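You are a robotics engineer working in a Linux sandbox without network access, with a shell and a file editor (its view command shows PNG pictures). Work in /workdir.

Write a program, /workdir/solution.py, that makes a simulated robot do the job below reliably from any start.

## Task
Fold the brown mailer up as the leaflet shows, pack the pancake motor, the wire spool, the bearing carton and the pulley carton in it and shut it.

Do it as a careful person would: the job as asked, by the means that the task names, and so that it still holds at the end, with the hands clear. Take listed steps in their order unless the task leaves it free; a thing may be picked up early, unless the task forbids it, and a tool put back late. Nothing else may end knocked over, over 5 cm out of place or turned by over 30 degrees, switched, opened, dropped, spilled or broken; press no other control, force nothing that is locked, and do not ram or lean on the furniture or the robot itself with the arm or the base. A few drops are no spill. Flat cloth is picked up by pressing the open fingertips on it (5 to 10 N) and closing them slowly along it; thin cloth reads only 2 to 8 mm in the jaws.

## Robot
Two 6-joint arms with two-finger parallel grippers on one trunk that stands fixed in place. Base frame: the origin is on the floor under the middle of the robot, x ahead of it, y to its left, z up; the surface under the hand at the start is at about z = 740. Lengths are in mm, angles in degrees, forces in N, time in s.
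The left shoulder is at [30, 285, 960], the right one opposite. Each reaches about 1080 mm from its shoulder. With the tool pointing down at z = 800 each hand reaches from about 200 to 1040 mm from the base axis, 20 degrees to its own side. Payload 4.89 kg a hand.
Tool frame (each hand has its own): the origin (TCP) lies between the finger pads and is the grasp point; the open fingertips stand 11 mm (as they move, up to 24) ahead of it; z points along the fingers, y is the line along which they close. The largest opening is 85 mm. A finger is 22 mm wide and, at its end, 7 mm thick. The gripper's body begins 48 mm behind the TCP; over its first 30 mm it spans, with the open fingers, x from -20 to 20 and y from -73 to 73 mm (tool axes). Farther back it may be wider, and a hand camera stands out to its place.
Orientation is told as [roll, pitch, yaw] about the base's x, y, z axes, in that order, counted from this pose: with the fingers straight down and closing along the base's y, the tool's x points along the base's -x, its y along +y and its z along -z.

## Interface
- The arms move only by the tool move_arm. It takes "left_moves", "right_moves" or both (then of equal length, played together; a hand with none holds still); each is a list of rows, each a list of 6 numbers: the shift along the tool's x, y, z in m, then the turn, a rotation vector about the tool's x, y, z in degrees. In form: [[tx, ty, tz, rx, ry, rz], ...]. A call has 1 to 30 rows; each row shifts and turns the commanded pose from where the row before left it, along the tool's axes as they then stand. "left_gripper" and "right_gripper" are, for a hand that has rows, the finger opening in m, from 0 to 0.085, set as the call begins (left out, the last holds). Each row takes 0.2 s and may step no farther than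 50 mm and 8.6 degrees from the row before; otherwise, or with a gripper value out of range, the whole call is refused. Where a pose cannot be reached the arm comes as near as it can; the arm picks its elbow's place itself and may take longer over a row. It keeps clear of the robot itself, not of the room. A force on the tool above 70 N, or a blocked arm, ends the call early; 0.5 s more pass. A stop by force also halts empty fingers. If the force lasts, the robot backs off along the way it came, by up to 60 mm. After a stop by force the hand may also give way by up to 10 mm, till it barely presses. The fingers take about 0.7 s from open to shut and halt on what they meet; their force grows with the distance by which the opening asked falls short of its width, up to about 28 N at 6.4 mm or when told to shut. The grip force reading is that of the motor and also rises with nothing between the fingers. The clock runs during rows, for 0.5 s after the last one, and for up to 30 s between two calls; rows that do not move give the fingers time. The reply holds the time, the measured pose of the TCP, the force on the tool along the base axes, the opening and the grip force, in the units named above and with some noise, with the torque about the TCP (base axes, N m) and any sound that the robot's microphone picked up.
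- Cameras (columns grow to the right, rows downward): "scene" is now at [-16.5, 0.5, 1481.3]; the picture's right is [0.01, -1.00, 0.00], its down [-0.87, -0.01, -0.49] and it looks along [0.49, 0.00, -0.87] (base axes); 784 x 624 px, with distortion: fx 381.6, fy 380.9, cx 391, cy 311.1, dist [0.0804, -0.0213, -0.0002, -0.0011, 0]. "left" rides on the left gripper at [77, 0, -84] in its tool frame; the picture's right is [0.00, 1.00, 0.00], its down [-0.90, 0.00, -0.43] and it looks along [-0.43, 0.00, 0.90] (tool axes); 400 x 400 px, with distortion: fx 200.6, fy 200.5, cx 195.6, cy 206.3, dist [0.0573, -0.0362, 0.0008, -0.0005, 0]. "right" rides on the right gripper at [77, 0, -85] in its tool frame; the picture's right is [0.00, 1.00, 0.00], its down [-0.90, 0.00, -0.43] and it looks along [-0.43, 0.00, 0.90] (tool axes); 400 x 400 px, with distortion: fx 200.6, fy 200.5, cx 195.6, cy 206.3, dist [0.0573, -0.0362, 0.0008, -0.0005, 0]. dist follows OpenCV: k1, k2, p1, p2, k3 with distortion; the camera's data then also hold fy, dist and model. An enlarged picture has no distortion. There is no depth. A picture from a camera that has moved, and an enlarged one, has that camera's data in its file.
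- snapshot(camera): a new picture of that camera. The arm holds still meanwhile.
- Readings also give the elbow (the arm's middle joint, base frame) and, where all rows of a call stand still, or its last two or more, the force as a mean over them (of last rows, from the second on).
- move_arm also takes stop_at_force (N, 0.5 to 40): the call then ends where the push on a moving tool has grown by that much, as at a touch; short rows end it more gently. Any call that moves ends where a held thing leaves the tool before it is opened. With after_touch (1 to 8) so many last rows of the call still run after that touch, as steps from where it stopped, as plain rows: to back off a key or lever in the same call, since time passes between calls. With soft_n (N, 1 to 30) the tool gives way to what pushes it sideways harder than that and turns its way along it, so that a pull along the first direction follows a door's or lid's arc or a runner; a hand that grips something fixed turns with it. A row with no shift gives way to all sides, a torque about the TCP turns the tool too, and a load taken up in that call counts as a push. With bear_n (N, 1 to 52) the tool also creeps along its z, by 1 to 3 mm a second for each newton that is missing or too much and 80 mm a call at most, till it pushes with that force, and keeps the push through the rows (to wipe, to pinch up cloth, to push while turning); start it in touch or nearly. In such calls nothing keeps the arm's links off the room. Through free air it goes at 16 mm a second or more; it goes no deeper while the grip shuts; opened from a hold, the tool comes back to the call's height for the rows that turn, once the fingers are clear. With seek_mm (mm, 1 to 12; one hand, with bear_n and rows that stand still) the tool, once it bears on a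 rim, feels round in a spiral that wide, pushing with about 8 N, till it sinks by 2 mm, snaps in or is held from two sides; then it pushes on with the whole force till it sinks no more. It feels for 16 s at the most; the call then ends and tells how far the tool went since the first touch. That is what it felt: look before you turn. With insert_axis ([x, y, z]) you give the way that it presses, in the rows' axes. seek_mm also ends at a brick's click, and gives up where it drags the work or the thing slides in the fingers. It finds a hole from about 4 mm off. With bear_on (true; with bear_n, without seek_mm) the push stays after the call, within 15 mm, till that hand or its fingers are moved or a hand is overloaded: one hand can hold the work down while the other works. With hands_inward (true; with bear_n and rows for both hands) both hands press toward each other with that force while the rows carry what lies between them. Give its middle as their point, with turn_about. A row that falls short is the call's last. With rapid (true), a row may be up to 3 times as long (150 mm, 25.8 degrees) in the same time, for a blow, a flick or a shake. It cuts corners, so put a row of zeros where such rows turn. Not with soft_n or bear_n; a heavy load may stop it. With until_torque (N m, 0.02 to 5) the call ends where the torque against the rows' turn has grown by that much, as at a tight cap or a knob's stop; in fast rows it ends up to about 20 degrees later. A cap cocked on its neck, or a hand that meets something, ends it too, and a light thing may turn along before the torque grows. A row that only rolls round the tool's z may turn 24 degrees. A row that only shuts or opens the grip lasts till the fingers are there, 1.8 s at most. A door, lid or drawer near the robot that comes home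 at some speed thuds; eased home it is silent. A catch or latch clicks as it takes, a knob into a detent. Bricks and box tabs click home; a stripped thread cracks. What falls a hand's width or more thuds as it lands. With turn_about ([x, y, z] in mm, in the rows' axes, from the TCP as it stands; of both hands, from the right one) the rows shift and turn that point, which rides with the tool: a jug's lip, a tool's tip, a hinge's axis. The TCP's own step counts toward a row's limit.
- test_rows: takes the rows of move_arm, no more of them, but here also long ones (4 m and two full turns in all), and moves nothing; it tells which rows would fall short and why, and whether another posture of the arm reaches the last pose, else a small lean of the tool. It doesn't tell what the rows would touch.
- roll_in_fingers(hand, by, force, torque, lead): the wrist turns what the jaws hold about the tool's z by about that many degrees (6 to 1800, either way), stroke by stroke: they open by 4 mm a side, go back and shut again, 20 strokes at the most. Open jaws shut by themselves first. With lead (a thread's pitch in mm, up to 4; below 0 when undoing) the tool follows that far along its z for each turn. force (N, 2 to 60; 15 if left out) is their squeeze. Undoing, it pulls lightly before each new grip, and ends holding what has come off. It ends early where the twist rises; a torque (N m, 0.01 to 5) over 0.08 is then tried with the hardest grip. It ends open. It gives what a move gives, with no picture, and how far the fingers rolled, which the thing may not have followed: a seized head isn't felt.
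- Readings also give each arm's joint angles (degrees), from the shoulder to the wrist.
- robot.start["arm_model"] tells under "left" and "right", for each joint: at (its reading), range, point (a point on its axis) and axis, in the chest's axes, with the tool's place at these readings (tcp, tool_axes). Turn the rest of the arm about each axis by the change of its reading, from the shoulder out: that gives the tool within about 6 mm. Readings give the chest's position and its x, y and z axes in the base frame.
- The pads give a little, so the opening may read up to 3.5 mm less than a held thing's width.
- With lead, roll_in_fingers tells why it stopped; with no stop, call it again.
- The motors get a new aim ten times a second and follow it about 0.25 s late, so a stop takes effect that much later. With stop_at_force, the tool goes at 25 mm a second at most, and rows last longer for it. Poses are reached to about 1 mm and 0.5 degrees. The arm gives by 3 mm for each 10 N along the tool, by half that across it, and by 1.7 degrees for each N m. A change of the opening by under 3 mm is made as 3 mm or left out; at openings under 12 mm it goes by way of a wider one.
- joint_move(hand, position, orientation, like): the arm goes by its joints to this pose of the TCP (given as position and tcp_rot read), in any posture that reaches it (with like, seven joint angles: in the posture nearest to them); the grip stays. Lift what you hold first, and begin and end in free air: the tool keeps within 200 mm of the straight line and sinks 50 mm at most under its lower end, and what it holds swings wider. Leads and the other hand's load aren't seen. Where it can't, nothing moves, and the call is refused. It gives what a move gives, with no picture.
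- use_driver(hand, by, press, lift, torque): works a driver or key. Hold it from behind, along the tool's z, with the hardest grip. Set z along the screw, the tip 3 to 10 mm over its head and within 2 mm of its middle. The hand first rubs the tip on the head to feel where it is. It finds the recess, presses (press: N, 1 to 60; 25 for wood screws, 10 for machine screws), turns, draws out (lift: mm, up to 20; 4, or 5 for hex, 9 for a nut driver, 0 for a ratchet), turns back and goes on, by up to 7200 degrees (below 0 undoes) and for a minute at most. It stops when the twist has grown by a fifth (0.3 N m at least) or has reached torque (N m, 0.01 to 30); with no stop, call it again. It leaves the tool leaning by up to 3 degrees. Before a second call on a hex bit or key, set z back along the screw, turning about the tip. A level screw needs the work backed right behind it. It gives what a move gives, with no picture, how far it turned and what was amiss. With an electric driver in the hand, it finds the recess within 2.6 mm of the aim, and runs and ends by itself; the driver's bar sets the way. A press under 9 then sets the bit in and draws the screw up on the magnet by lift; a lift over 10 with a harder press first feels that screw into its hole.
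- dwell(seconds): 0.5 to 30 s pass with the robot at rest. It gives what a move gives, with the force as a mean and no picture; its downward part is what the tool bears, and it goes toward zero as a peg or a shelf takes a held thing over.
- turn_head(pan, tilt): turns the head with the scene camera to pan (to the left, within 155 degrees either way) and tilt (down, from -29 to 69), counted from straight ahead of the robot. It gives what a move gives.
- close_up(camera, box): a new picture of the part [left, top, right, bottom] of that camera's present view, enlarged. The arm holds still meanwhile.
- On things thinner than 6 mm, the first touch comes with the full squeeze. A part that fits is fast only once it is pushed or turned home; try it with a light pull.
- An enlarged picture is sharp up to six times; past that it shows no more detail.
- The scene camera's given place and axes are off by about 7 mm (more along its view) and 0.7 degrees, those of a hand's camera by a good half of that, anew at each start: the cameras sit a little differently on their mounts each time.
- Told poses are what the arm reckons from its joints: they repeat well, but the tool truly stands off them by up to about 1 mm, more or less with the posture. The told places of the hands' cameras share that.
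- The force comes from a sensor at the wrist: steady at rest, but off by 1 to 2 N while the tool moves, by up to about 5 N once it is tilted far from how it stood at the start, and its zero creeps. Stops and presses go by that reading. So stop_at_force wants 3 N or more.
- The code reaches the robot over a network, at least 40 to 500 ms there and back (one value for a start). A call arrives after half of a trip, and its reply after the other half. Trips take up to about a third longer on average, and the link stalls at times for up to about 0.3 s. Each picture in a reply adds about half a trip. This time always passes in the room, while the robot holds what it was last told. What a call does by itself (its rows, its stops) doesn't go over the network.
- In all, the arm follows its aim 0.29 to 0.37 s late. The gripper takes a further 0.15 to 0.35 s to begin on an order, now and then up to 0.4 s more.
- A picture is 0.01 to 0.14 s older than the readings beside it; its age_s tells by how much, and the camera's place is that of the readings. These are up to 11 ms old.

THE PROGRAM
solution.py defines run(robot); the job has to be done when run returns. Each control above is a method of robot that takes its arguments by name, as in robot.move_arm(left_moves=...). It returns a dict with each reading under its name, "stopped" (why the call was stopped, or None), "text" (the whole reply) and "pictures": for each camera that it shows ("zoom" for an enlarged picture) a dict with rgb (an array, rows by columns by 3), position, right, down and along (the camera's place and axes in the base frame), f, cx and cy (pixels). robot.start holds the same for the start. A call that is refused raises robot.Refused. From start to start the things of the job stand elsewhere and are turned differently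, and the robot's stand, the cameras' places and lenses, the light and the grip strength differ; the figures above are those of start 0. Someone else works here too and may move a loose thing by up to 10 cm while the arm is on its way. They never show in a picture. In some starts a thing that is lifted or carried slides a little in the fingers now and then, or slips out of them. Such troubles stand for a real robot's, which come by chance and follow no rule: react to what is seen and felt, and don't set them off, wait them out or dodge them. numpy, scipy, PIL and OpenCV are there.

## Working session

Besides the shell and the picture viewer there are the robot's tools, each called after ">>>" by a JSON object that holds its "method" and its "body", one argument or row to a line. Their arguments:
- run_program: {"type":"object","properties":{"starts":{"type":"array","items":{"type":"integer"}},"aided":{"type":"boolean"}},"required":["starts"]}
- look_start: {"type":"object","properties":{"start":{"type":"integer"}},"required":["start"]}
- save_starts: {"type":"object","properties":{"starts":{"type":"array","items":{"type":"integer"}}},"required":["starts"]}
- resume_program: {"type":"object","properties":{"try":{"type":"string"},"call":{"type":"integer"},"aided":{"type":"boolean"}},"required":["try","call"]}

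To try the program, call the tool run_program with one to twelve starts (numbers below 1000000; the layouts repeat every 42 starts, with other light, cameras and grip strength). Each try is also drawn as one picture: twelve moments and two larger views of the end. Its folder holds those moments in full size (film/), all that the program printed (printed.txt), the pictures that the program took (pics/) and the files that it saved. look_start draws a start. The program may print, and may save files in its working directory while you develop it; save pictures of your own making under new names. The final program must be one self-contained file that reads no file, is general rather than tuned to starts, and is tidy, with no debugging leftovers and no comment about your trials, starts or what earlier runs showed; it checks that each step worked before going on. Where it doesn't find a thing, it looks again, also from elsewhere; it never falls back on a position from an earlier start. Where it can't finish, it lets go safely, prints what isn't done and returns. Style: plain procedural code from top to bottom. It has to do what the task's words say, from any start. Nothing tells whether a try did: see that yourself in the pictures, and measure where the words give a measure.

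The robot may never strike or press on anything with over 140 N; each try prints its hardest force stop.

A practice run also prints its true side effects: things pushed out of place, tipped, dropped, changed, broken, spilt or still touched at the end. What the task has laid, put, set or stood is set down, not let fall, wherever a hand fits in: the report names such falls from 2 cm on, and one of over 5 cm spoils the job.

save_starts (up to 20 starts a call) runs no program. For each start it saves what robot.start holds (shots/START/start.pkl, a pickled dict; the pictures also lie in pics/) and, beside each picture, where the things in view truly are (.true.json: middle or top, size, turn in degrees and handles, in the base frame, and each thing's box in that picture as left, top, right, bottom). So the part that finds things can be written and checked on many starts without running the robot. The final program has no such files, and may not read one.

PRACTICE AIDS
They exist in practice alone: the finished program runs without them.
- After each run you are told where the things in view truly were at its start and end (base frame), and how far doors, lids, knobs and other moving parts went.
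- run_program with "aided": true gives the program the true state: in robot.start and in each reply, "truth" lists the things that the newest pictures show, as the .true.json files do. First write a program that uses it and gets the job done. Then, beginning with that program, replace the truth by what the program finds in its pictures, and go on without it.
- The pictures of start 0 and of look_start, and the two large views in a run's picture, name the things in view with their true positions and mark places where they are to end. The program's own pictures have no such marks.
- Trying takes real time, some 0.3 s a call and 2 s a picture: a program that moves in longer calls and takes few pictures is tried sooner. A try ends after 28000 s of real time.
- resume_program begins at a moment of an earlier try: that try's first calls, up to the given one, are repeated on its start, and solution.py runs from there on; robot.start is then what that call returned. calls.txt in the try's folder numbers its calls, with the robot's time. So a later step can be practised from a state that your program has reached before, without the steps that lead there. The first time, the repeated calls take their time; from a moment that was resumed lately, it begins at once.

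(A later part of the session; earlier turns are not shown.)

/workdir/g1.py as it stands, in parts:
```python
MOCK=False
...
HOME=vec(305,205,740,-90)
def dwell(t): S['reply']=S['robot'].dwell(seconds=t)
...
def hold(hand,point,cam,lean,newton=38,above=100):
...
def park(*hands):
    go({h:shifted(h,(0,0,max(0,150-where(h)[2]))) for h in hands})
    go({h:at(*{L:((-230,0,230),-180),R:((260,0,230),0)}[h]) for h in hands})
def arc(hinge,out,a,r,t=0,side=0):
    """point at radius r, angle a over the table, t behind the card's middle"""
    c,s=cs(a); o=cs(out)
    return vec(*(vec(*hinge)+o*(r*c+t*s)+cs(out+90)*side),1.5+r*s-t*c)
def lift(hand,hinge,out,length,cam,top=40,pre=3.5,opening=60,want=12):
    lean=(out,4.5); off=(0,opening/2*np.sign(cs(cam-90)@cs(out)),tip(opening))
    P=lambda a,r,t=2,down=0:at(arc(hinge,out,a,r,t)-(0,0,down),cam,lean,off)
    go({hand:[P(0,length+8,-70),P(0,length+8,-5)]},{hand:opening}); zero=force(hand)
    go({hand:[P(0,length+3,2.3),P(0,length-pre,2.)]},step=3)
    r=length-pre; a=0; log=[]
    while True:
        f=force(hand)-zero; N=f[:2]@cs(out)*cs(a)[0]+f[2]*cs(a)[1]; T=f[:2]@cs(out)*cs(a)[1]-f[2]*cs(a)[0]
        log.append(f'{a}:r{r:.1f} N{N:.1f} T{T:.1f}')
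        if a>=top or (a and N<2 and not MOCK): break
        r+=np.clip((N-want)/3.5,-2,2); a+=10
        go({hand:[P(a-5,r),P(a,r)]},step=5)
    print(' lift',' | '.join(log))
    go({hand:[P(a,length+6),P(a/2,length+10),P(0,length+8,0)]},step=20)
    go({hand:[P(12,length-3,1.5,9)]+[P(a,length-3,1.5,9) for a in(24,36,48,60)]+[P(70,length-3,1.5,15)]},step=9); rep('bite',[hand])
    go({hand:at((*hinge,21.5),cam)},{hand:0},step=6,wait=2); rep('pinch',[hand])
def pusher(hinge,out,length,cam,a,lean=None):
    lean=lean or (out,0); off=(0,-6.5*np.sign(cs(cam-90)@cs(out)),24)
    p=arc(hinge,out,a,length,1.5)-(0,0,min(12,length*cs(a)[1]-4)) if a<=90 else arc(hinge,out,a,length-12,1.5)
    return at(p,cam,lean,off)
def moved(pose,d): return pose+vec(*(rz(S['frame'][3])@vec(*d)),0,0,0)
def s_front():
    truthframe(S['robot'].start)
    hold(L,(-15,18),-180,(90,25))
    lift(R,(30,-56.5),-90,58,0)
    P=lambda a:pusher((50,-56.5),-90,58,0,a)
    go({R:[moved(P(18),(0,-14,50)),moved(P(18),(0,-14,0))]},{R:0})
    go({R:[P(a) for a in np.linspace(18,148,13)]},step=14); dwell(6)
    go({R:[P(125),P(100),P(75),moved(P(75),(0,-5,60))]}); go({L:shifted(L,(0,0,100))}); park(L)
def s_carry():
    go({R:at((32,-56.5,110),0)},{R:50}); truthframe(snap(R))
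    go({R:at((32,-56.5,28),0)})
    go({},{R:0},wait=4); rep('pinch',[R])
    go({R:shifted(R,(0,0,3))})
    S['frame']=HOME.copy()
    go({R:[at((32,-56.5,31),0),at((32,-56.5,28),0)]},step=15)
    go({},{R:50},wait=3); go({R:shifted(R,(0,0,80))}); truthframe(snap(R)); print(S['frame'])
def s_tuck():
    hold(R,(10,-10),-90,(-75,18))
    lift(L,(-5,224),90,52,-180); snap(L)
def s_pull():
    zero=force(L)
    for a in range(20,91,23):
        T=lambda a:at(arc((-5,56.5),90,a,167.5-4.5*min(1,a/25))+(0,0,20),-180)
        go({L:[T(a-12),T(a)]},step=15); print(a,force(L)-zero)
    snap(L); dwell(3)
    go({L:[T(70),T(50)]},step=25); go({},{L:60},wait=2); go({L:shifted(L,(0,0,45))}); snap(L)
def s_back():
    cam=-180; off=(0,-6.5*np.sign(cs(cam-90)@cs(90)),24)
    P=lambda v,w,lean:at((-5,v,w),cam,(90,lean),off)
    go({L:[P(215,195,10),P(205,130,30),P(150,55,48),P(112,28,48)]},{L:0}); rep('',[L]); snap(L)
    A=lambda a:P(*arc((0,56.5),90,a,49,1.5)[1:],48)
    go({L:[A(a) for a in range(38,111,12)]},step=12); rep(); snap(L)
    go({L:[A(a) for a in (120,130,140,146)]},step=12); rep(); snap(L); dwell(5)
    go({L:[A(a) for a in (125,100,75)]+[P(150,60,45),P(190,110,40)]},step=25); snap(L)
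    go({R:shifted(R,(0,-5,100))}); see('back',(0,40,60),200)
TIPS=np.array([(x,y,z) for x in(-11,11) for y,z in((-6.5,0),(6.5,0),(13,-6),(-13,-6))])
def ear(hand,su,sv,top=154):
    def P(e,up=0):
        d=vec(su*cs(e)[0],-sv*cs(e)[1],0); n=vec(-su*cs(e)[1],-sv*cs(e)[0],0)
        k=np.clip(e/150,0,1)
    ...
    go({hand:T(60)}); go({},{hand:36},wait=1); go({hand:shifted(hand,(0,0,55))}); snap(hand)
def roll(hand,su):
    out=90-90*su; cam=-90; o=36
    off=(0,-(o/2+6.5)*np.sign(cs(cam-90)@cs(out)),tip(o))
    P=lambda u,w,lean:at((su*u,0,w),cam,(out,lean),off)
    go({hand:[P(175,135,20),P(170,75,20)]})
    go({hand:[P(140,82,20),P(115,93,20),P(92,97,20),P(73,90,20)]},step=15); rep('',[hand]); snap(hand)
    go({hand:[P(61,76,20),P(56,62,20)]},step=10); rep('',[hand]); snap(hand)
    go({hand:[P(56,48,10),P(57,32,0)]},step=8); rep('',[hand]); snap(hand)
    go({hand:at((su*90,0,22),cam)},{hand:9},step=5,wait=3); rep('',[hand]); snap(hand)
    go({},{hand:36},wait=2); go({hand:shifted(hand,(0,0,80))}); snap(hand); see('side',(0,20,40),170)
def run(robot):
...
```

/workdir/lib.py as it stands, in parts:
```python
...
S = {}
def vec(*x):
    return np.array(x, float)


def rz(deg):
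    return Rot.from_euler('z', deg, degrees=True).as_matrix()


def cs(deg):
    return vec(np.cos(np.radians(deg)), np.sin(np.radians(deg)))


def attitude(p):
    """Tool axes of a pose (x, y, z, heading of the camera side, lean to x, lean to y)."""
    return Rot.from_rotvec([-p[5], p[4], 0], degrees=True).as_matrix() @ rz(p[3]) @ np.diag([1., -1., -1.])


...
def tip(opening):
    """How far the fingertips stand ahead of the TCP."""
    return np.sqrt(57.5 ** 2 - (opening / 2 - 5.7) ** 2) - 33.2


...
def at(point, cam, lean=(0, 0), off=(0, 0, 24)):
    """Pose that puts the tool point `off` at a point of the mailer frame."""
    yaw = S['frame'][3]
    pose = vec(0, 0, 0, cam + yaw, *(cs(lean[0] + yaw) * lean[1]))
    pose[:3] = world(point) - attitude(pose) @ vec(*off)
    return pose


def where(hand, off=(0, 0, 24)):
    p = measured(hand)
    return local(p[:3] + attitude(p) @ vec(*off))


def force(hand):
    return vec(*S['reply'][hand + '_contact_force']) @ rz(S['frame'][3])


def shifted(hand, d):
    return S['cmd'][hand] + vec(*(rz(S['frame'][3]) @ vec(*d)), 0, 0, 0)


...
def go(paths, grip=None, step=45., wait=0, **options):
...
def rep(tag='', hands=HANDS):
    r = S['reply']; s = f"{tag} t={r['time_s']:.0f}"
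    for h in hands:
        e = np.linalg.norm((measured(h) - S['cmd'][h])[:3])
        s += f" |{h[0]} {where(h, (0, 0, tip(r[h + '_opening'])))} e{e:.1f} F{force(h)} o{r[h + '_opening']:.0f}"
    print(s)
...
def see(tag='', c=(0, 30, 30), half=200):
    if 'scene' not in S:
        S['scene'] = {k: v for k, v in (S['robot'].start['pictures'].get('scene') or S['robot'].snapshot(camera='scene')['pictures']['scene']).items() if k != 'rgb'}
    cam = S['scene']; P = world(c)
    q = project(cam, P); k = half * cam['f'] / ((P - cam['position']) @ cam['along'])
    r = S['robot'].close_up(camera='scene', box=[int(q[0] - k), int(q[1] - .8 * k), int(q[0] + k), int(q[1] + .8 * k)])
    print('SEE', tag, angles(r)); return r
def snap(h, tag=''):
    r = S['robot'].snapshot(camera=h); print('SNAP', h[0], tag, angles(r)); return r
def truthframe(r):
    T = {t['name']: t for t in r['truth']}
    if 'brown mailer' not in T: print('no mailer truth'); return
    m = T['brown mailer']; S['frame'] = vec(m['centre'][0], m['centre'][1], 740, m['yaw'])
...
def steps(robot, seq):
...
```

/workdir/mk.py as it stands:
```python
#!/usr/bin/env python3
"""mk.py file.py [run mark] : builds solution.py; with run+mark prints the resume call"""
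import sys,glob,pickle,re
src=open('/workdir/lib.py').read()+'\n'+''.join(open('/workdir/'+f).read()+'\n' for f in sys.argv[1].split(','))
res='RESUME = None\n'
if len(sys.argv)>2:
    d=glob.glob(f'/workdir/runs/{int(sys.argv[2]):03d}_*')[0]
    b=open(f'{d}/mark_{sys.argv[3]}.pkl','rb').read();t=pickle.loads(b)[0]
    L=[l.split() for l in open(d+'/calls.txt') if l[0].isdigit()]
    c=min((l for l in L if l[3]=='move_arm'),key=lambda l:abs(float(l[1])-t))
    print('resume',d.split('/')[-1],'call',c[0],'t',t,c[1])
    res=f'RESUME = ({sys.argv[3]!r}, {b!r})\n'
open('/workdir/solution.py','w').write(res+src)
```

View /workdir/tmp/s.png

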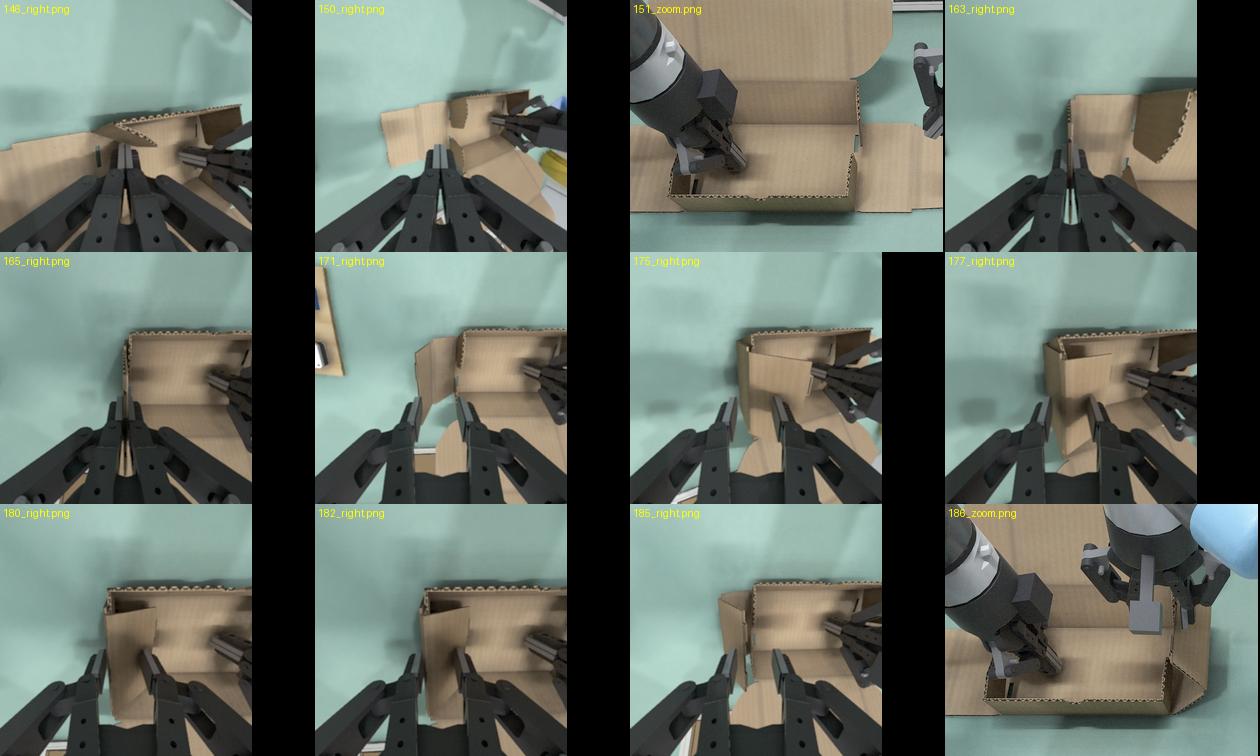

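```bash
cd /workdir
python3 - <<'EOF'
s=open('g1.py').read()
s=s.replace("def roll(hand,su):\n","""def gather(hand,su,cam):
    P=lambda w,o:at((su*91,0,w),cam,off=(0,0,tip(o)))
    go({hand:shifted(hand,(0,0,90))})
    go({hand:[P(100,54),P(66,54)]},{hand:54}); zero=force(hand)
    for w,o in ((58.5,54),(55,42),(51,30),(47.5,18),(45,14)):
        go({hand:P(w,o)},{hand:o},step=3); print(w,o,force(hand)-zero,where(hand,(0,0,tip(o))))
    snap(hand)
def roll(hand,su):
    gather(L,-1,-180)
""")
s=s.replace("""    go({},{hand:36},wait=2); go({hand:shifted(hand,(0,0,80))}); snap(hand); see""","""    go({hand:shifted(hand,(0,0,-4))},step=2); rep('',[hand]); snap(hand)
    go({},{hand:36},wait=2); go({hand:shifted(hand,(0,0,80))}); snap(hand); go({L:shifted(L,(0,0,60))}); see""")
open('g1.py','w').write(s)
EOF
./mk.py g1.py 17 rollR && python3 mock.py | grep -v lift | sed -n '/== rollR/,$p'
```

```text
resume 017_start0 call 139 t 244.8 244.8
== rollR
58.5 54 [0. 0. 0.] [-90.6   0.1  58.5]
55 42 [0. 0. 0.] [-90.6   0.1  55. ]
51 30 [0. 0. 0.] [-90.6   0.1  51. ]
47.5 18 [0. 0. 0.] [-90.6   0.1  47.5]
45 14 [0. 0. 0.] [-90.6   0.1  45. ]
== fin
total time 245 calls 118
```

>>> {"method": "resume_program", "body": {
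  "try": "017_start0",
  "call": 139,
  "aided": true
}}

```text
start 0: the program ran to its end; ended at 277 s after 26 calls; force stops 0; side effects: none; picture: runs/018_start0/film.png
truly, at the start (base frame, mm): brown mailer middle [360.0, 152.0, 741.0], turned -83.0 degrees; pancake motor middle [409.0, -132.0, 764.0], turned -97.0 degrees; brown mailer inside top [364.0, 153.0, 743.0], turned -83.0 degrees; wire spool middle [400.0, -207.0, 758.0], turned -97.0 degrees; bearing carton middle [326.0, -122.0, 758.0], turned -97.0 degrees; pulley carton middle [317.0, -197.0, 759.0], turned -97.0 degrees; mailer leaflet middle [758.0, 172.0, 873.0], turned -88.0 degrees; brown mailer tuck flap middle [607.0, 184.0, 741.0], turned to -0.0 degrees (shut 90.0, open 0.0); brown mailer lid middle [528.0, 174.0, 741.0], turned to -0.0 degrees (shut 90.0, open 0.0); brown mailer right lid wing middle [542.0, 71.0, 741.0], turned to 0.0 degrees (shut 90.0, open 0.0); brown mailer left lid wing middle [516.0, 276.0, 741.0], turned to 0.0 degrees (shut 90.0, open 0.0); brown mailer back wall middle [445.0, 163.0, 741.0], turned to -0.0 degrees (shut 90.0, open 0.0); brown mailer right back ear middle [458.0, 49.0, 741.0], turned to 0.0 degrees (shut 90.0, open 0.0); brown mailer left back ear middle [429.0, 277.0, 741.0], turned to 0.0 degrees (shut 90.0, open 0.0); brown mailer right outer wall middle [375.0, 31.0, 741.0], turned to -0.0 degrees (shut 90.0, open 0.0); brown mailer left outer wall middle [344.0, 274.0, 741.0], turned to -0.0 degrees (shut 90.0, open 0.0)
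truly, at the end (base frame, mm): brown mailer middle [433.0, 206.0, 741.0], turned -88.0 degrees; pancake motor middle [409.0, -132.0, 764.0], turned -97.0 degrees; brown mailer inside top [437.0, 206.0, 743.0], turned -88.0 degrees; wire spool middle [400.0, -207.0, 758.0], turned -97.0 degrees; bearing carton middle [326.0, -122.0, 758.0], turned -97.0 degrees; pulley carton middle [317.0, -197.0, 759.0], turned -97.0 degrees; brown mailer right inner wall middle [437.0, 89.0, 816.0], turned to 63.9 degrees (shut 90.0, open 0.0); brown mailer right wall top middle [438.0, 74.0, 790.0], turned to 10.7 degrees (shut 90.0, open 0.0); brown mailer right front ear middle [401.0, 115.0, 772.0], turned to 89.1 degrees (shut 90.0, open 0.0); brown mailer right back ear middle [479.0, 115.0, 776.0], turned to 83.2 degrees (shut 90.0, open 0.0); brown mailer right outer wall middle [437.0, 94.0, 764.0], turned to 50.8 degrees (shut 90.0, open 0.0); brown mailer left back ear middle [473.0, 304.0, 776.0], turned to 74.8 degrees (shut 90.0, open 0.0); brown mailer left front ear middle [395.0, 296.0, 772.0], turned to 87.2 degrees (shut 90.0, open 0.0); brown mailer left lid wing middle [545.0, 313.0, 836.0], turned to 0.1 degrees (shut 90.0, open 0.0); brown mailer right lid wing middle [552.0, 107.0, 836.0], turned to 0.1 degrees (shut 90.0, open 0.0); brown mailer left outer wall middle [429.0, 328.0, 742.0], turned to 0.5 degrees (shut 90.0, open 0.0)
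truly, parts that move: brown mailer tuck flap turns from 90 (shut) to 0 (open) degrees: -0 at the start, -0 to 9.5 on the way, 9.5 at the end; brown mailer lid turns from 90 (shut) to 0 (open) degrees: -0 at the start, -23.5 to -0 on the way, -23.5 at the end; brown mailer right lid wing turns from 90 (shut) to 0 (open) degrees: 0 at the start, 0 to 0.1 on the way, 0.1 at the end; brown mailer left lid wing turns from 90 (shut) to 0 (open) degrees: 0 at the start, 0 to 0.2 on the way, 0.1 at the end; brown mailer back wall turns from 90 (shut) to 0 (open) degrees: -0 at the start, -0 to 77.2 on the way, 69.4 at the end; brown mailer right back ear turns from 90 (shut) to 0 (open) degrees: 0 at the start, -0.5 to 141.8 on the way, 83.2 at the end; brown mailer left back ear turns from 90 (shut) to 0 (open) degrees: 0 at the start, -0.5 to 147.4 on the way, 74.8 at the end; brown mailer right outer wall turns from 90 (shut) to 0 (open) degrees: -0 at the start, -0 to 89.6 on the way, 50.8 at the end
== rollR
58.5 54 [ 0.3 -0.5  0.6] [-90.4  -0.4  59.3]
55 42 [ 0.2 -1.3  2.3] [-90.3  -0.6  56.8]
51 30 [ 0.1 -0.4  3.1] [-90.3   0.3  53.3]
47.5 18 [ 0.9 -1.   1.1] [-91.2  -0.1  49. ]
45 14 [0.1 1.1 2.7] [-91.    0.3  46.2]
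SNAP l  M[-3.  1.  1.] -89/0 BW=70 FW=87 LBE=85 LFE=88 RIW=29
 t=262 |r [94.9  0.6 81. ] e1.5 F[ 2.5 -0.7 -0.1] o36
SNAP r  M[-12.   0.   1.] -89/0 FW=87 LBE=85 LFE=90 RBE=86 RFE=89 RIW=43 ROW=82 RWT=5
 t=263 |r [77.7  1.2 53.5] e1.8 F[ 0.2 -0.2  2.2] o36
SNAP r  M[-12.   0.   1.] -89/0 FW=87 LBE=85 LFE=90 RBE=89 RFE=89 RIW=98 ROW=88 RWT=12
 t=266 |r [74.6  2.3 44.6] e13.9 F[-8.5 -1.8 27.1] o39
SNAP r  M[-12.   0.   1.] -89/0 FW=87 LBE=85 LFE=90 RBE=89 RFE=90 RIW=112 ROW=89 RWT=22
 t=268 |r [79.9  3.3 40.4] e20.4 F[-16.1  -1.5  38.1] o29
SNAP r  M[-1.  0.  1.] -88/0 FW=86 LBE=81 LFE=88 RBE=89 RFE=90 RIW=112 ROW=90 RWT=24
 t=269 |r [80.1  3.2 39.8] e23.4 F[-10.7  -2.7  45.7] o29
SNAP r  M[-1.  0.  1.] -88/0 FW=86 LBE=81 LFE=88 RBE=89 RFE=90 RIW=112 ROW=90 RWT=25
   !! 272.7 ["right hand out of reach, approached as far as the arm can: row 1 (row 1: the arm can't take that pose from this posture; short by 0.0 mm and 4.0 degrees)"]
SNAP r  M[-0. -2.  1.] -88/0 LBE=75 LFE=87 RBE=83 RFE=89 RIW=64 ROW=51 RWT=11
SEE side M[-0. -2.  1.] -88/0 LBE=75 LFE=87 RBE=83 RFE=89 RIW=64 ROW=51 RWT=11
== fin
```

```bash
cd /workdir && python3 - <<'EOF'
s=open('g1.py').read()
a=s.index("def gather"); b=s.index("def roll")
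s=s[:a]+'''def gather(hand,su,cam):
    P=lambda w,o:at((su*91,2,w),cam,off=(0,0,tip(o)))
    go({hand:shifted(hand,(0,0,90))})
    go({hand:[P(100,85),P(68,85)]},{hand:85}); zero=force(hand)
    go({hand:P(60,85)},step=3); print(force(hand)-zero,where(hand,(0,0,tip(85))))
    go({},{hand:30},wait=3); print(force(hand)-zero,where(hand,(0,0,tip(30))))
    snap(hand)
'''+s[b:]
open('g1.py','w').write(s)
EOF
./mk.py g1.py 17 rollR && python3 mock.py | grep -v lift | sed -n '/== rollR/,$p'
```

```text
resume 017_start0 call 139 t 244.8 244.8
== rollR
[0. 0. 0.] [-90.6   2.1  60. ]
[0. 0. 0.] [-90.6   2.1  47.4]
== fin
total time 243 calls 115
```

>>> {"method": "resume_program", "body": {
  "try": "017_start0",
  "call": 139,
  "aided": true
}}

```text
start 0: the program ran to its end; ended at 270 s after 23 calls; force stops 0; side effects: none; picture: runs/019_start0/film.png
truly, at the start (base frame, mm): brown mailer middle [360.0, 152.0, 741.0], turned -83.0 degrees; pancake motor middle [409.0, -132.0, 764.0], turned -97.0 degrees; brown mailer inside top [364.0, 153.0, 743.0], turned -83.0 degrees; wire spool middle [400.0, -207.0, 758.0], turned -97.0 degrees; bearing carton middle [326.0, -122.0, 758.0], turned -97.0 degrees; pulley carton middle [317.0, -197.0, 759.0], turned -97.0 degrees; mailer leaflet middle [758.0, 172.0, 873.0], turned -88.0 degrees; brown mailer tuck flap middle [607.0, 184.0, 741.0], turned to -0.0 degrees (shut 90.0, open 0.0); brown mailer lid middle [528.0, 174.0, 741.0], turned to -0.0 degrees (shut 90.0, open 0.0); brown mailer right lid wing middle [542.0, 71.0, 741.0], turned to 0.0 degrees (shut 90.0, open 0.0); brown mailer left lid wing middle [516.0, 276.0, 741.0], turned to 0.0 degrees (shut 90.0, open 0.0); brown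 mailer back wall middle [445.0, 163.0, 741.0], turned to -0.0 degrees (shut 90.0, open 0.0); brown mailer right back ear middle [458.0, 49.0, 741.0], turned to 0.0 degrees (shut 90.0, open 0.0); brown mailer left back ear middle [429.0, 277.0, 741.0], turned to 0.0 degrees (shut 90.0, open 0.0); brown mailer right outer wall middle [375.0, 31.0, 741.0], turned to -0.0 degrees (shut 90.0, open 0.0); brown mailer left outer wall middle [344.0, 274.0, 741.0], turned to -0.0 degrees (shut 90.0, open 0.0)
truly, at the end (base frame, mm): brown mailer middle [440.0, 219.0, 741.0], turned -90.0 degrees; pancake motor middle [409.0, -132.0, 764.0], turned -97.0 degrees; brown mailer inside top [444.0, 219.0, 743.0], turned -90.0 degrees; wire spool middle [400.0, -207.0, 758.0], turned -97.0 degrees; bearing carton middle [326.0, -122.0, 758.0], turned -97.0 degrees; pulley carton middle [317.0, -197.0, 759.0], turned -97.0 degrees; brown mailer right inner wall middle [440.0, 110.0, 811.0], turned to 71.4 degrees (shut 90.0, open 0.0); brown mailer right wall top middle [440.0, 89.0, 790.0], turned to 18.9 degrees (shut 90.0, open 0.0); brown mailer right front ear middle [405.0, 129.0, 772.0], turned to 89.1 degrees (shut 90.0, open 0.0); brown mailer right outer wall middle [440.0, 108.0, 764.0], turned to 51.5 degrees (shut 90.0, open 0.0); brown mailer right back ear middle [479.0, 127.0, 774.0], turned to 83.2 degrees (shut 90.0, open 0.0); brown mailer left front ear middle [404.0, 313.0, 772.0], turned to 81.4 degrees (shut 90.0, open 0.0); brown mailer left back ear middle [479.0, 311.0, 774.0], turned to 86.1 degrees (shut 90.0, open 0.0); brown mailer right lid wing middle [545.0, 116.0, 842.0], turned to 0.0 degrees (shut 90.0, open 0.0); brown mailer left lid wing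 middle [545.0, 323.0, 842.0], turned to 0.1 degrees (shut 90.0, open 0.0); brown mailer lid middle [545.0, 219.0, 841.0], turned to -24.1 degrees (shut 90.0, open 0.0)
truly, parts that move: brown mailer tuck flap turns from 90 (shut) to 0 (open) degrees: -0 at the start, -0 to -0 on the way, -0 at the end; brown mailer lid turns from 90 (shut) to 0 (open) degrees: -0 at the start, -24.1 to -0 on the way, -24.1 at the end; brown mailer right lid wing turns from 90 (shut) to 0 (open) degrees: 0 at the start, 0 to 0.1 on the way, 0 at the end; brown mailer left lid wing turns from 90 (shut) to 0 (open) degrees: 0 at the start, 0 to 0.1 on the way, 0.1 at the end; brown mailer back wall turns from 90 (shut) to 0 (open) degrees: -0 at the start, -0 to 77 on the way, 77 at the end; brown mailer right back ear turns from 90 (shut) to 0 (open) degrees: 0 at the start, 0 to 90.6 on the way, 83.2 at the end; brown mailer left back ear turns from 90 (shut) to 0 (open) degrees: 0 at the start, 0 to 86.7 on the way, 86.1 at the end; brown mailer right outer wall turns from 90 (shut) to 0 (open) degrees: -0 at the start, -0 to 90.4 on the way, 51.5 at the end
== rollR
[-0.  -0.6  2. ] [-90.6   2.2  61.3]
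   !! 251.5 ['stopped in row 1 (left hand): the held thing left the tool; the commanded pose is now the measured one']
[-0.2 -0.7  4.7] [-90.3   0.8  53.8]
SNAP l  M[-2.  8.  1.] -90/0 BW=77 FW=92 LBE=86 LFE=89 RIW=28
 t=256 |r [95.2  0.4 80.6] e1.3 F[1.9 0.9 0.5] o36
SNAP r  M[-2.  8.  1.] -90/0 FW=92 LBE=86 LFE=89 RBE=89 RFE=89 RIW=44 ROW=87 RWT=5
 t=258 |r [78.1  1.2 54. ] e1.5 F[1.9 1.1 2.5] o36
SNAP r  M[-2.  8.  1.] -90/0 FW=92 LBE=86 LFE=89 RBE=91 RFE=90 RIW=90 ROW=90 RWT=13
 t=260 |r [79.6  0.9 33.4] e2.3 F[-1.3  0.4  4.7] o36
SNAP r  M[-2.  8.  1.] -90/0 FW=92 LBE=86 LFE=89 RBE=90 RFE=90 RIW=126 ROW=90 RWT=13
 t=262 |r [85.8  1.  28. ] e7.2 F[-7.9  0.2 13.3] o24
SNAP r  M[2. 8. 1.] -90/0 FW=92 LBE=86 LFE=82 RBE=90 RFE=90 RIW=124 ROW=90 RWT=31
 t=263 |r [88.4  1.4 24.5] e7.0 F[ 1.1 -1.3 16.8] o19
SNAP r  M[2. 8. 1.] -90/0 FW=92 LBE=86 LFE=82 RBE=90 RFE=90 RIW=124 ROW=90 RWT=40
SNAP r  M[15.  7. 25.] -89/13 LBE=87 LFE=81 LOW=12 RBE=86 RFE=89 RIW=90 ROW=78 RWT=21
SEE side M[-13.   5.   1.] -90/0 L=-24 LBE=86 LFE=81 RBE=83 RFE=89 RIW=71 ROW=52 RWT=19
== fin
```

```bash
cd /workdir
python3 - <<'EOF'
s=open('g1.py').read()
head=s[:s.index("def pusher")].replace("""    go({hand:at((*hinge,21.5),cam)},{hand:0},step=6,wait=2); rep('pinch',[hand])
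""","""    if pinch: go({hand:at((*hinge,21.5),cam)},{hand:0},step=6,wait=2); rep('pinch',[hand])
    else: go({hand:[P(45,length,1.5,9),P(20,length+10,1.5,0),P(20,length+10,1.5,-50)]},step=30)
""").replace("opening=60,want=12)","opening=60,want=12,pinch=True)")
body='''def moved(pose,d): return pose+vec(*(rz(S['frame'][3])@vec(*d)),0,0,0)
def pusher(hinge,out,length,cam,a,lean=None):
    lean=lean or (out,0); off=(0,-6.5*np.sign(cs(cam-90)@cs(out)),24)
    p=arc(hinge,out,a,length,1.5)-(0,0,min(12,length*cs(a)[1]-4)) if a<=90 else arc(hinge,out,a,length-12,1.5)
    return at(p,cam,lean,off)
def s_front():
    truthframe(S['robot'].start)
    hold(L,(-25,20),-180,(110,25))
    lift(R,(35,-56.5),-90,58,0,pinch=False)
    P=lambda a:pusher((50,-56.5),-90,58,0,a)
    go({R:[moved(P(28),(0,-14,50)),moved(P(28),(0,-14,0))]},{R:0})
    go({R:[P(a) for a in np.linspace(28,174,13)]},step=14); rep('FW',[R]); snap(R); dwell(5)
    go({R:[P(150),P(125),P(100),P(80),moved(P(80),(0,-5,60))]}); go({L:shifted(L,(0,0,100))}); park(L)
def carry(hand,u,cam,goal):
    go({hand:at((u,-56.5,110),cam)},{hand:40}); truthframe(snap(hand))
    go({hand:at((u,-56.5,28),cam)})
    go({},{hand:0},wait=3); rep('pinch',[hand])
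    go({hand:shifted(hand,(0,0,2))})
    S['frame']=goal.copy()
    go({hand:[at((u,-56.5,30),cam),at((u,-56.5,28),cam)]},step=20)
    go({},{hand:40},wait=2); go({hand:shifted(hand,(0,0,80))})
def s_carry(): carry(R,32,0,HOME)
def s_tuck():
    hold(R,(10,-10),-90,(-75,18))
    lift(L,(-5,224),90,52,-180)
def s_pull():
    zero=force(L)
    T=lambda a:at(arc((-5,56.5),90,a,167.5-4.5*min(1,a/25))+(0,0,20),-180)
    for a in range(20,91,23):
        go({L:[T(a-12),T(a)]},step=15); print(a,force(L)-zero)
    snap(L); dwell(2)
    go({L:[T(70),T(50)]},step=25); go({},{L:60},wait=2); go({L:shifted(L,(0,0,45))})
def s_back():
    cam=-180; off=(0,-6.5*np.sign(cs(cam-90)@cs(90)),24)
    P=lambda v,w,lean:at((-5,v,w),cam,(90,lean),off)
    go({L:[P(215,195,10),P(205,130,30),P(150,55,48),P(112,28,48)]},{L:0})
    A=lambda a:P(*arc((0,56.5),90,a,49,1.5)[1:],48)
    go({L:[A(a) for a in (*range(38,111,12),120,130,140,146)]},step=12); rep(); snap(L); dwell(2)
    go({R:[shifted(R,(3,-10,40)),shifted(R,(40,-25,90)),at((200,-20,170),-60,(-30,10))]},step=20); snap(L,'free')
    B=lambda a,lean:at(arc((-5,56.5),90,a,46,1.5),cam,(90,lean))
    go({L:[B(150,38),B(160,28),B(172,20)]},step=6); rep('BW',[L]); snap(L); dwell(5)
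    go({L:[B(150,35),B(130,45),A(100),A(75),P(150,60,45),P(190,110,40)]},step=25); snap(L)
def s_carry2():
    go({L:at((-120,170,220),-150,(120,25)),R:at((35,-50,130),0)})
    carry(R,35,0,vec(435,205,740,-90))
TIPS=np.array([(x,y,z) for x in(-11,11) for y,z in((-6.5,0),(6.5,0),(13,-6),(-13,-6))])
def ear(hand,su,sv,top=155):
    def P(e,up=0):
        d=vec(su*cs(e)[0],-sv*cs(e)[1],0); n=vec(-su*cs(e)[1],-sv*cs(e)[0],0)
        ln=vec(su*(np.interp(e,(-60,20),(54,45)) if sv>0 else 30),sv*np.interp(e,(0,150),(4,-16))); lean=(np.degrees(np.arctan2(ln[1],ln[0])),np.hypot(*ln))
        Rm=rz(-S['frame'][3])@attitude(at((0,0,0),-90,lean))
        h=(TIPS@Rm.T@n).max(); w=np.interp(e,(0,60),(14,18))
        return at(vec(su*90,sv*57.5,w)+38*d-(1.5+h)*n,-90,lean,(0,0,24+up))
    go({hand:[P(-62,110 if sv<0 else 70),P(-62)]},{hand:0})
    go({hand:[P(e) for e in np.linspace(-50,top,15)]},step=14); rep(top,[hand]); snap(hand); dwell(4)
    go({hand:[P(e) for e in (130,105,80,65)]+[P(65,110)]},step=25)
def s_earsL():
    hold(R,(40,0),0,(0,10))
    go({L:at((-220,110,120),-110,(170,45))})
    ear(L,-1,1); ear(L,-1,-1)
    go({R:shifted(R,(0,0,110)),L:shifted(L,(0,0,40))})
def s_earsR():
    go({R:at((220,100,120),-90,(0,45)),L:at((-60,0,130),-180,(180,10))})
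    hold(L,(-45,0),-180,(180,14))
    ear(R,1,1); ear(R,1,-1); truthframe(see('ears',(0,20,40),170))
def side(hand,su):
    out=90-90*su; cam=-90
    lift(hand,(su*155,0),out,58.5,cam)
    T=lambda a:at(arc((su*93.3,0),out,a,58)+(su*3.5*cs(a)[0],0,20+3.5*cs(a)[1]),cam)
    go({hand:[T(a) for a in (15,30,45,60,75,88)]},step=12); rep('up',[hand]); snap(hand); dwell(2)
    go({hand:T(60)}); go({},{hand:36},wait=1); go({hand:shifted(hand,(0,0,55))})
def roll(hand,su):
    out=90-90*su; cam=-90; o=36
    off=(0,-(o/2+6.5)*np.sign(cs(cam-90)@cs(out)),tip(o))
    P=lambda u,w,lean:at((su*u,0,w),cam,(out,lean),off)
    go({hand:[P(175,135,20),P(170,75,20)]})
    go({hand:[P(140,82,20),P(115,93,20),P(92,97,20),P(73,90,20),P(61,76,20),P(56,62,20)]},step=12); rep('',[hand]); snap(hand)
    go({hand:[P(56,48,10),P(57,32,0)]},step=8); rep('',[hand]); snap(hand)
    go({hand:at((su*90,0,22),cam)},{hand:0},step=5,wait=3); rep('',[hand]); snap(hand)
    go({hand:shifted(hand,(0,0,-4))},step=2); rep('',[hand]); snap(hand)
    go({},{hand:50},wait=2); go({hand:shifted(hand,(0,0,80))}); snap(hand); see('side',(0,20,40),170)
def run(robot):
    steps(robot,[('front',s_front),('carry',s_carry),('tuck',s_tuck),('pull',s_pull),('back',s_back),('carry2',s_carry2),('earsL',s_earsL),('earsR',s_earsR),('sideR',lambda:side(R,1)),('rollR',lambda:roll(R,1)),('fin',lambda:0)])
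'''
open('g2.py','w').write(head+body)
EOF
./mk.py g2.py && python3 mock.py | grep -v "lift\|truth\|0. 0. 0."
```

```text
== front
== carry
== tuck
== pull
== back
== carry2
== earsL
   MOCK call 69 t 145 {'left j2': 162, 'left self': -3}
   MOCK call 70 t 149 {'left j2': 161, 'left self': 6}
== earsR
== sideR
== rollR
== fin
total time 229 calls 105
```

```bash
cd /workdir && sed -i 's/vec(435,205,740,-90)/vec(455,205,740,-90)/' g2.py && ./mk.py g2.py && python3 mock.py | grep MOCK
```

```text
(no output)
```

>>> {"method": "run_program", "body": {
  "starts": [0],
  "aided": true
}}

```text
start 0: the program ran to its end; ended at 258 s after 139 calls; force stops 0; side effects: mailer is still touched; picture: runs/020_start0/film.png
truly, at the start (base frame, mm): brown mailer middle [360.0, 152.0, 741.0], turned -83.0 degrees; pancake motor middle [409.0, -132.0, 764.0], turned -97.0 degrees; brown mailer inside top [364.0, 153.0, 743.0], turned -83.0 degrees; wire spool middle [400.0, -207.0, 758.0], turned -97.0 degrees; bearing carton middle [326.0, -122.0, 758.0], turned -97.0 degrees; pulley carton middle [317.0, -197.0, 759.0], turned -97.0 degrees; mailer leaflet middle [758.0, 172.0, 873.0], turned -88.0 degrees; brown mailer tuck flap middle [607.0, 184.0, 741.0], turned to -0.0 degrees (shut 90.0, open 0.0); brown mailer lid middle [528.0, 174.0, 741.0], turned to -0.0 degrees (shut 90.0, open 0.0); brown mailer right lid wing middle [542.0, 71.0, 741.0], turned to 0.0 degrees (shut 90.0, open 0.0); brown mailer left lid wing middle [516.0, 276.0, 741.0], turned to 0.0 degrees (shut 90.0, open 0.0); brown mailer back wall middle [445.0, 163.0, 741.0], turned to -0.0 degrees (shut 90.0, open 0.0); brown mailer right back ear middle [458.0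, 49.0, 741.0], turned to 0.0 degrees (shut 90.0, open 0.0); brown mailer left back ear middle [429.0, 277.0, 741.0], turned to 0.0 degrees (shut 90.0, open 0.0); brown mailer right outer wall middle [375.0, 31.0, 741.0], turned to -0.0 degrees (shut 90.0, open 0.0); brown mailer left outer wall middle [344.0, 274.0, 741.0], turned to -0.0 degrees (shut 90.0, open 0.0)
truly, at the end (base frame, mm): brown mailer middle [457.0, 206.0, 741.0], turned -90.0 degrees; pancake motor middle [409.0, -132.0, 764.0], turned -97.0 degrees; brown mailer inside top [461.0, 206.0, 743.0], turned -90.0 degrees; wire spool middle [400.0, -207.0, 758.0], turned -97.0 degrees; bearing carton middle [326.0, -122.0, 758.0], turned -97.0 degrees; pulley carton middle [317.0, -197.0, 759.0], turned -97.0 degrees; brown mailer left front ear middle [425.0, 296.0, 770.0], turned to 91.0 degrees (shut 90.0, open 0.0); brown mailer right inner wall middle [457.0, 101.0, 807.0], turned to 70.9 degrees (shut 90.0, open 0.0); brown mailer front wall middle [399.0, 207.0, 770.0], turned to 87.6 degrees (shut 90.0, open 0.0); brown mailer left outer wall middle [457.0, 329.0, 742.0], turned to 0.2 degrees (shut 90.0, open 0.0); brown mailer right wall top middle [457.0, 76.0, 790.0], turned to 28.6 degrees (shut 90.0, open 0.0); brown mailer right front ear middle [424.0, 116.0, 770.0], turned to 88.2 degrees (shut 90.0, open 0.0); brown mailer right outer wall middle [457.0, 95.0, 764.0], turned to 51.5 degrees (shut 90.0, open 0.0); brown mailer back wall middle [543.0, 206.0, 741.0], turned to 0.0 degrees (shut 90.0, open 0.0); brown mailer left wall top middle [457.0, 361.0, 742.0], turned to -0.0 degrees (shut 90.0, open 0.0); brown mailer left back ear middle [542.0, 321.0, 742.0], turned to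 0.3 degrees (shut 90.0, open 0.0)
truly, parts that move: brown mailer tuck flap turns from 90 (shut) to 0 (open) degrees: -0 at the start, -0 to 11.6 on the way, 0.8 at the end; brown mailer lid turns from 90 (shut) to 0 (open) degrees: -0 at the start, -0.3 to 9.5 on the way, -0 at the end; brown mailer right lid wing turns from 90 (shut) to 0 (open) degrees: 0 at the start, 0 to 0 on the way, 0 at the end; brown mailer left lid wing turns from 90 (shut) to 0 (open) degrees: 0 at the start, 0 to 0.2 on the way, 0.2 at the end; brown mailer back wall turns from 90 (shut) to 0 (open) degrees: -0 at the start, -0 to 1.4 on the way, 0 at the end; brown mailer right back ear turns from 90 (shut) to 0 (open) degrees: 0 at the start, 0 to 0.1 on the way, 0.1 at the end; brown mailer left back ear turns from 90 (shut) to 0 (open) degrees: 0 at the start, 0 to 0.4 on the way, 0.3 at the end; brown mailer right outer wall turns from 90 (shut) to 0 (open) degrees: -0 at the start, -0.1 to 90.6 on the way, 51.5 at the end
] e15.2 F[11.6 -7.9 36.6] o0
 lift 0:r48.5 N8.5 T0.4 | 10:r47.5 N9.2 T1.7 | 20:r46.7 N13.4 T3.6 | 30:r47.1 N14.9 T7.1 | 40:r47.9 N15.5 T9.1
bite t=79 |l [ -4.7 211.7  34.8] e0.8 F[ 0.5  0.5 -0.4] o60
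pinch t=81 |l [ -5.2 223.1  22. ] e1.0 F[-0.1 -0.3  0. ] o0
== pull
20 [ 0.6  0.1 -0.8]
43 [0.4 0.2 0.2]
66 [-0.1  0.2 -0.4]
89 [-0.2  0.3 -0.2]
SNAP l  M[-1.  1.  1.] -90/0 FW=90 LFE=-44 RFE=-44
== back
 t=105 |l [-4.7 20.1 26. ] e1.3 F[ 0.7 -0.9 -1. ] o0 |r [ 7.6 -7.8  6. ] e15.4 F[ 6.3 -4.4 35.8] o0
SNAP l  M[-2.  1.  1.] -90/0 FW=90 LFE=-44 RFE=-44
SNAP l free M[-1.  0.  2.] -90/0 FW=90 LFE=-44 RFE=-44
BW t=114 |l [-4.9 10.6 10.4] e1.2 F[-0.1 -0.6  0.2] o0
SNAP l  M[-1.  0.  2.] -90/0 FW=90 LFE=-44 RFE=-44
SNAP l  M[-1.  0.  2.] -90/0 RFE=-44
== carry2
SNAP r  M[-1.  0.  2.] -90/0 FW=90 LFE=-44 RFE=-44
pinch t=132 |r [ 35.3 -55.3  27.4] e1.3 F[-0.  -0.4  0.7] o3
== earsL
hold t=145 |r [38.9  1.9  4.5] e14.6 F[ 8.3 -7.1 32.6] o0
155 t=154 |l [-59.9  29.5  18.5] e1.3 F[-0.8  1.   0.8] o0
SNAP l  M[-1.  1.  1.] -90/0 FW=90 LFE=-44 RFE=-44
155 t=167 |l [-61.3 -31.5  18.6] e1.9 F[-1.2  0.9  1.3] o0
SNAP l  M[-1.  1.  1.] -90/0 FW=86 LFE=157 RFE=-44
== earsR
hold t=185 |l [-44.5  -0.8   4.7] e12.8 F[-1.6 -8.  35.9] o0
155 t=191 |r [59.7 31.3 18.3] e1.3 F[ 4.   1.2 -1. ] o0
SNAP r  M[-1.  1.  1.] -90/0 FW=86 LFE=91 RFE=-44
155 t=205 |r [ 60.4 -27.4  17.5] e2.4 F[ 2.4  1.5 -1.4] o0
SNAP r  M[-1.  1.  1.] -90/0 FW=88 LFE=91 RFE=153
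SEE ears M[-1.  2.  1.] -90/0 FW=87 LFE=91 RFE=89
== sideR
 lift 0:r55.0 N9.7 T-3.4 | 10:r54.3 N9.9 T1.3 | 20:r53.7 N10.1 T1.5 | 30:r53.2 N12.4 T1.6 | 40:r53.3 N11.5 T3.4
bite t=229 |r [144.9   1.3  41. ] e1.4 F[2.6 0.4 1. ] o61
pinch t=231 |r [157.6   1.4  21.1] e2.5 F[10.9 -1.8  2.5] o3
up t=234 |r [94.3  1.6 85. ] e2.9 F[1.6 1.6 4. ] o3
SNAP r  M[-1.  0.  1.] -90/0 FW=87 LFE=91 RFE=90 RIW=4 ROW=90 RWT=-3
== rollR
 t=248 |r [77.9  1.3 55.2] e2.4 F[2.4 1.6 1.7] o36
SNAP r  M[-1.  0.  1.] -90/0 FW=87 LFE=91 RFE=90 RIW=87 ROW=90 RWT=13
 t=249 |r [79.7  2.  33.1] e2.9 F[-1.3  0.2  1.8] o36
SNAP r  M[-1.  0.  1.] -90/0 FW=87 LFE=91 RFE=89 RIW=128 ROW=87 RWT=10
 t=251 |r [90.3  1.3 24.6] e3.1 F[ 3.6 -1.7  7.3] o9
SNAP r  M[0. 0. 1.] -90/0 FW=88 LFE=91 RFE=90 RIW=125 ROW=91 RWT=54
 t=253 |r [90.3  1.3 24.2] e6.6 F[ 7.5 -4.1 16.4] o9
SNAP r  M[-1.  0.  1.] -90/0 FW=88 LFE=91 RFE=90 RIW=122 ROW=90 RWT=57
SNAP r  M[0. 0. 1.] -90/0 FW=88 LFE=91 RFE=88 RIW=71 ROW=52 RWT=29
SEE side M[0. 0. 1.] -90/0 FW=88 LFE=91 RFE=88 RIW=71 ROW=52 RWT=29
== fin
```

```bash
cd /workdir && head -8 runs/020_start0/printed.txt
python3 - <<'EOF'
s=open('g2.py').read()
s=s.replace("""    hold(R,(10,-10),-90,(-75,18))
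    lift(L,(-5,224),90,52,-180)
""","""    hold(R,(30,135),0,(-50,27))
    lift(L,(-15,224),90,52,-180)
    go({R:[shifted(R,(0,0,50)),at((10,20,80),-60,(-75,20))]})
    hold(R,(10,-10),-90,(-75,18),above=40)
""").replace("arc((-5,56.5),90,a,167.5","arc((-15,56.5),90,a,167.5")
a=s.index("def side("); b=s.index("def roll")
s=s[:a]+'''def side(hand,su):
    out=90-90*su; cam=-90; hinge=(su*93.3,0); length=120.2; opening=60
    lean=(out,4.5); off=(0,opening/2*np.sign(cs(cam-90)@cs(out)),tip(opening))
    P=lambda a,r,t=2,down=0:at(arc(hinge,out,a,r,t)-(0,0,down),cam,lean,off)
    go({hand:[P(0,length+8,-70),P(0,length+8,-5)]},{hand:opening}); zero=force(hand)
    r=length-3
    go({hand:[P(0,length+3,2.3),P(0,r,2.)]},step=3)
    for _ in range(3):
        N=(force(hand)-zero)[:2]@cs(out); print(r,N)
        if abs(N-9)<2 or MOCK: break
        r+=np.clip((N-9)/3.5,-2.5,2.5); go({hand:P(0,r)},step=3)
    for a in (10,20,30,42):
        go({hand:[P(a-5,r-1.5*min(1,(a-5)/10)),P(a,r-1.5)]},step=6); print(a,force(hand)-zero)
    snap(hand)
    go({hand:[P(42,r+10),P(25,r+14),P(6,r+12)]},step=25); snap(hand)
    go({hand:[P(9,r+4,1.5,10)]+[P(a,r-1.5,1.5,10) for a in range(14,60,9)]+[P(70,r-3,1.5,14),P(82,r-3,1.5,18),P(96,r-3,1.5,20)]},step=12); rep('up',[hand]); snap(hand); dwell(2)
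    go({hand:[P(75,r-3,1.5,12),P(55,r+4,1.5,0),P(55,r+25,1.5,0)]},step=25); snap(hand)
'''+s[b:]
s=s.replace("go({hand:[P(175,135,20),P(170,75,20)]})","go({hand:[P(190,135,20),P(185,72,20)]},{hand:o})").replace("P(140,82,20),P(115,93,20),P(92,97,20),P(73,90,20),P(61,76,20),P(56,62,20)]},step=12)","P(160,74,20),P(135,83,20),P(112,91,20),P(92,93,20),P(75,88,20),P(63,76,20),P(58,62,20)]},step=12)")
open('g2.py','w').write(s)
EOF
./mk.py g2.py 20 tuck && python3 mock.py | grep MOCK
```

```text
== front
hold t=8 |l [-24.5  18.8   4.2] e11.3 F[-4.  -3.6 36.1] o0
 lift 0:r54.5 N7.0 T-3.2 | 10:r53.1 N7.4 T3.5 | 20:r51.8 N7.2 T6.4 | 30:r50.4 N9.4 T6.7 | 40:r49.6 N11.9 T6.0
bite t=24 |r [ 34.8 -48.8  40.5] e1.9 F[-0.6 -5.4  1.9] o62
FW t=30 |r [ 49.7 -20.3  20.8] e13.3 F[  4.  -15.4  31.8] o0
SNAP r  M[0.1 1.  1. ] -82/0 FW=157 LFE=-62 RFE=-62
== carry
SNAP r  M[0.1 1.  2. ] -82/0 FW=94 LFE=-44 RFE=-44
resume 020_start0 call 31 t 56.0 56.0
```

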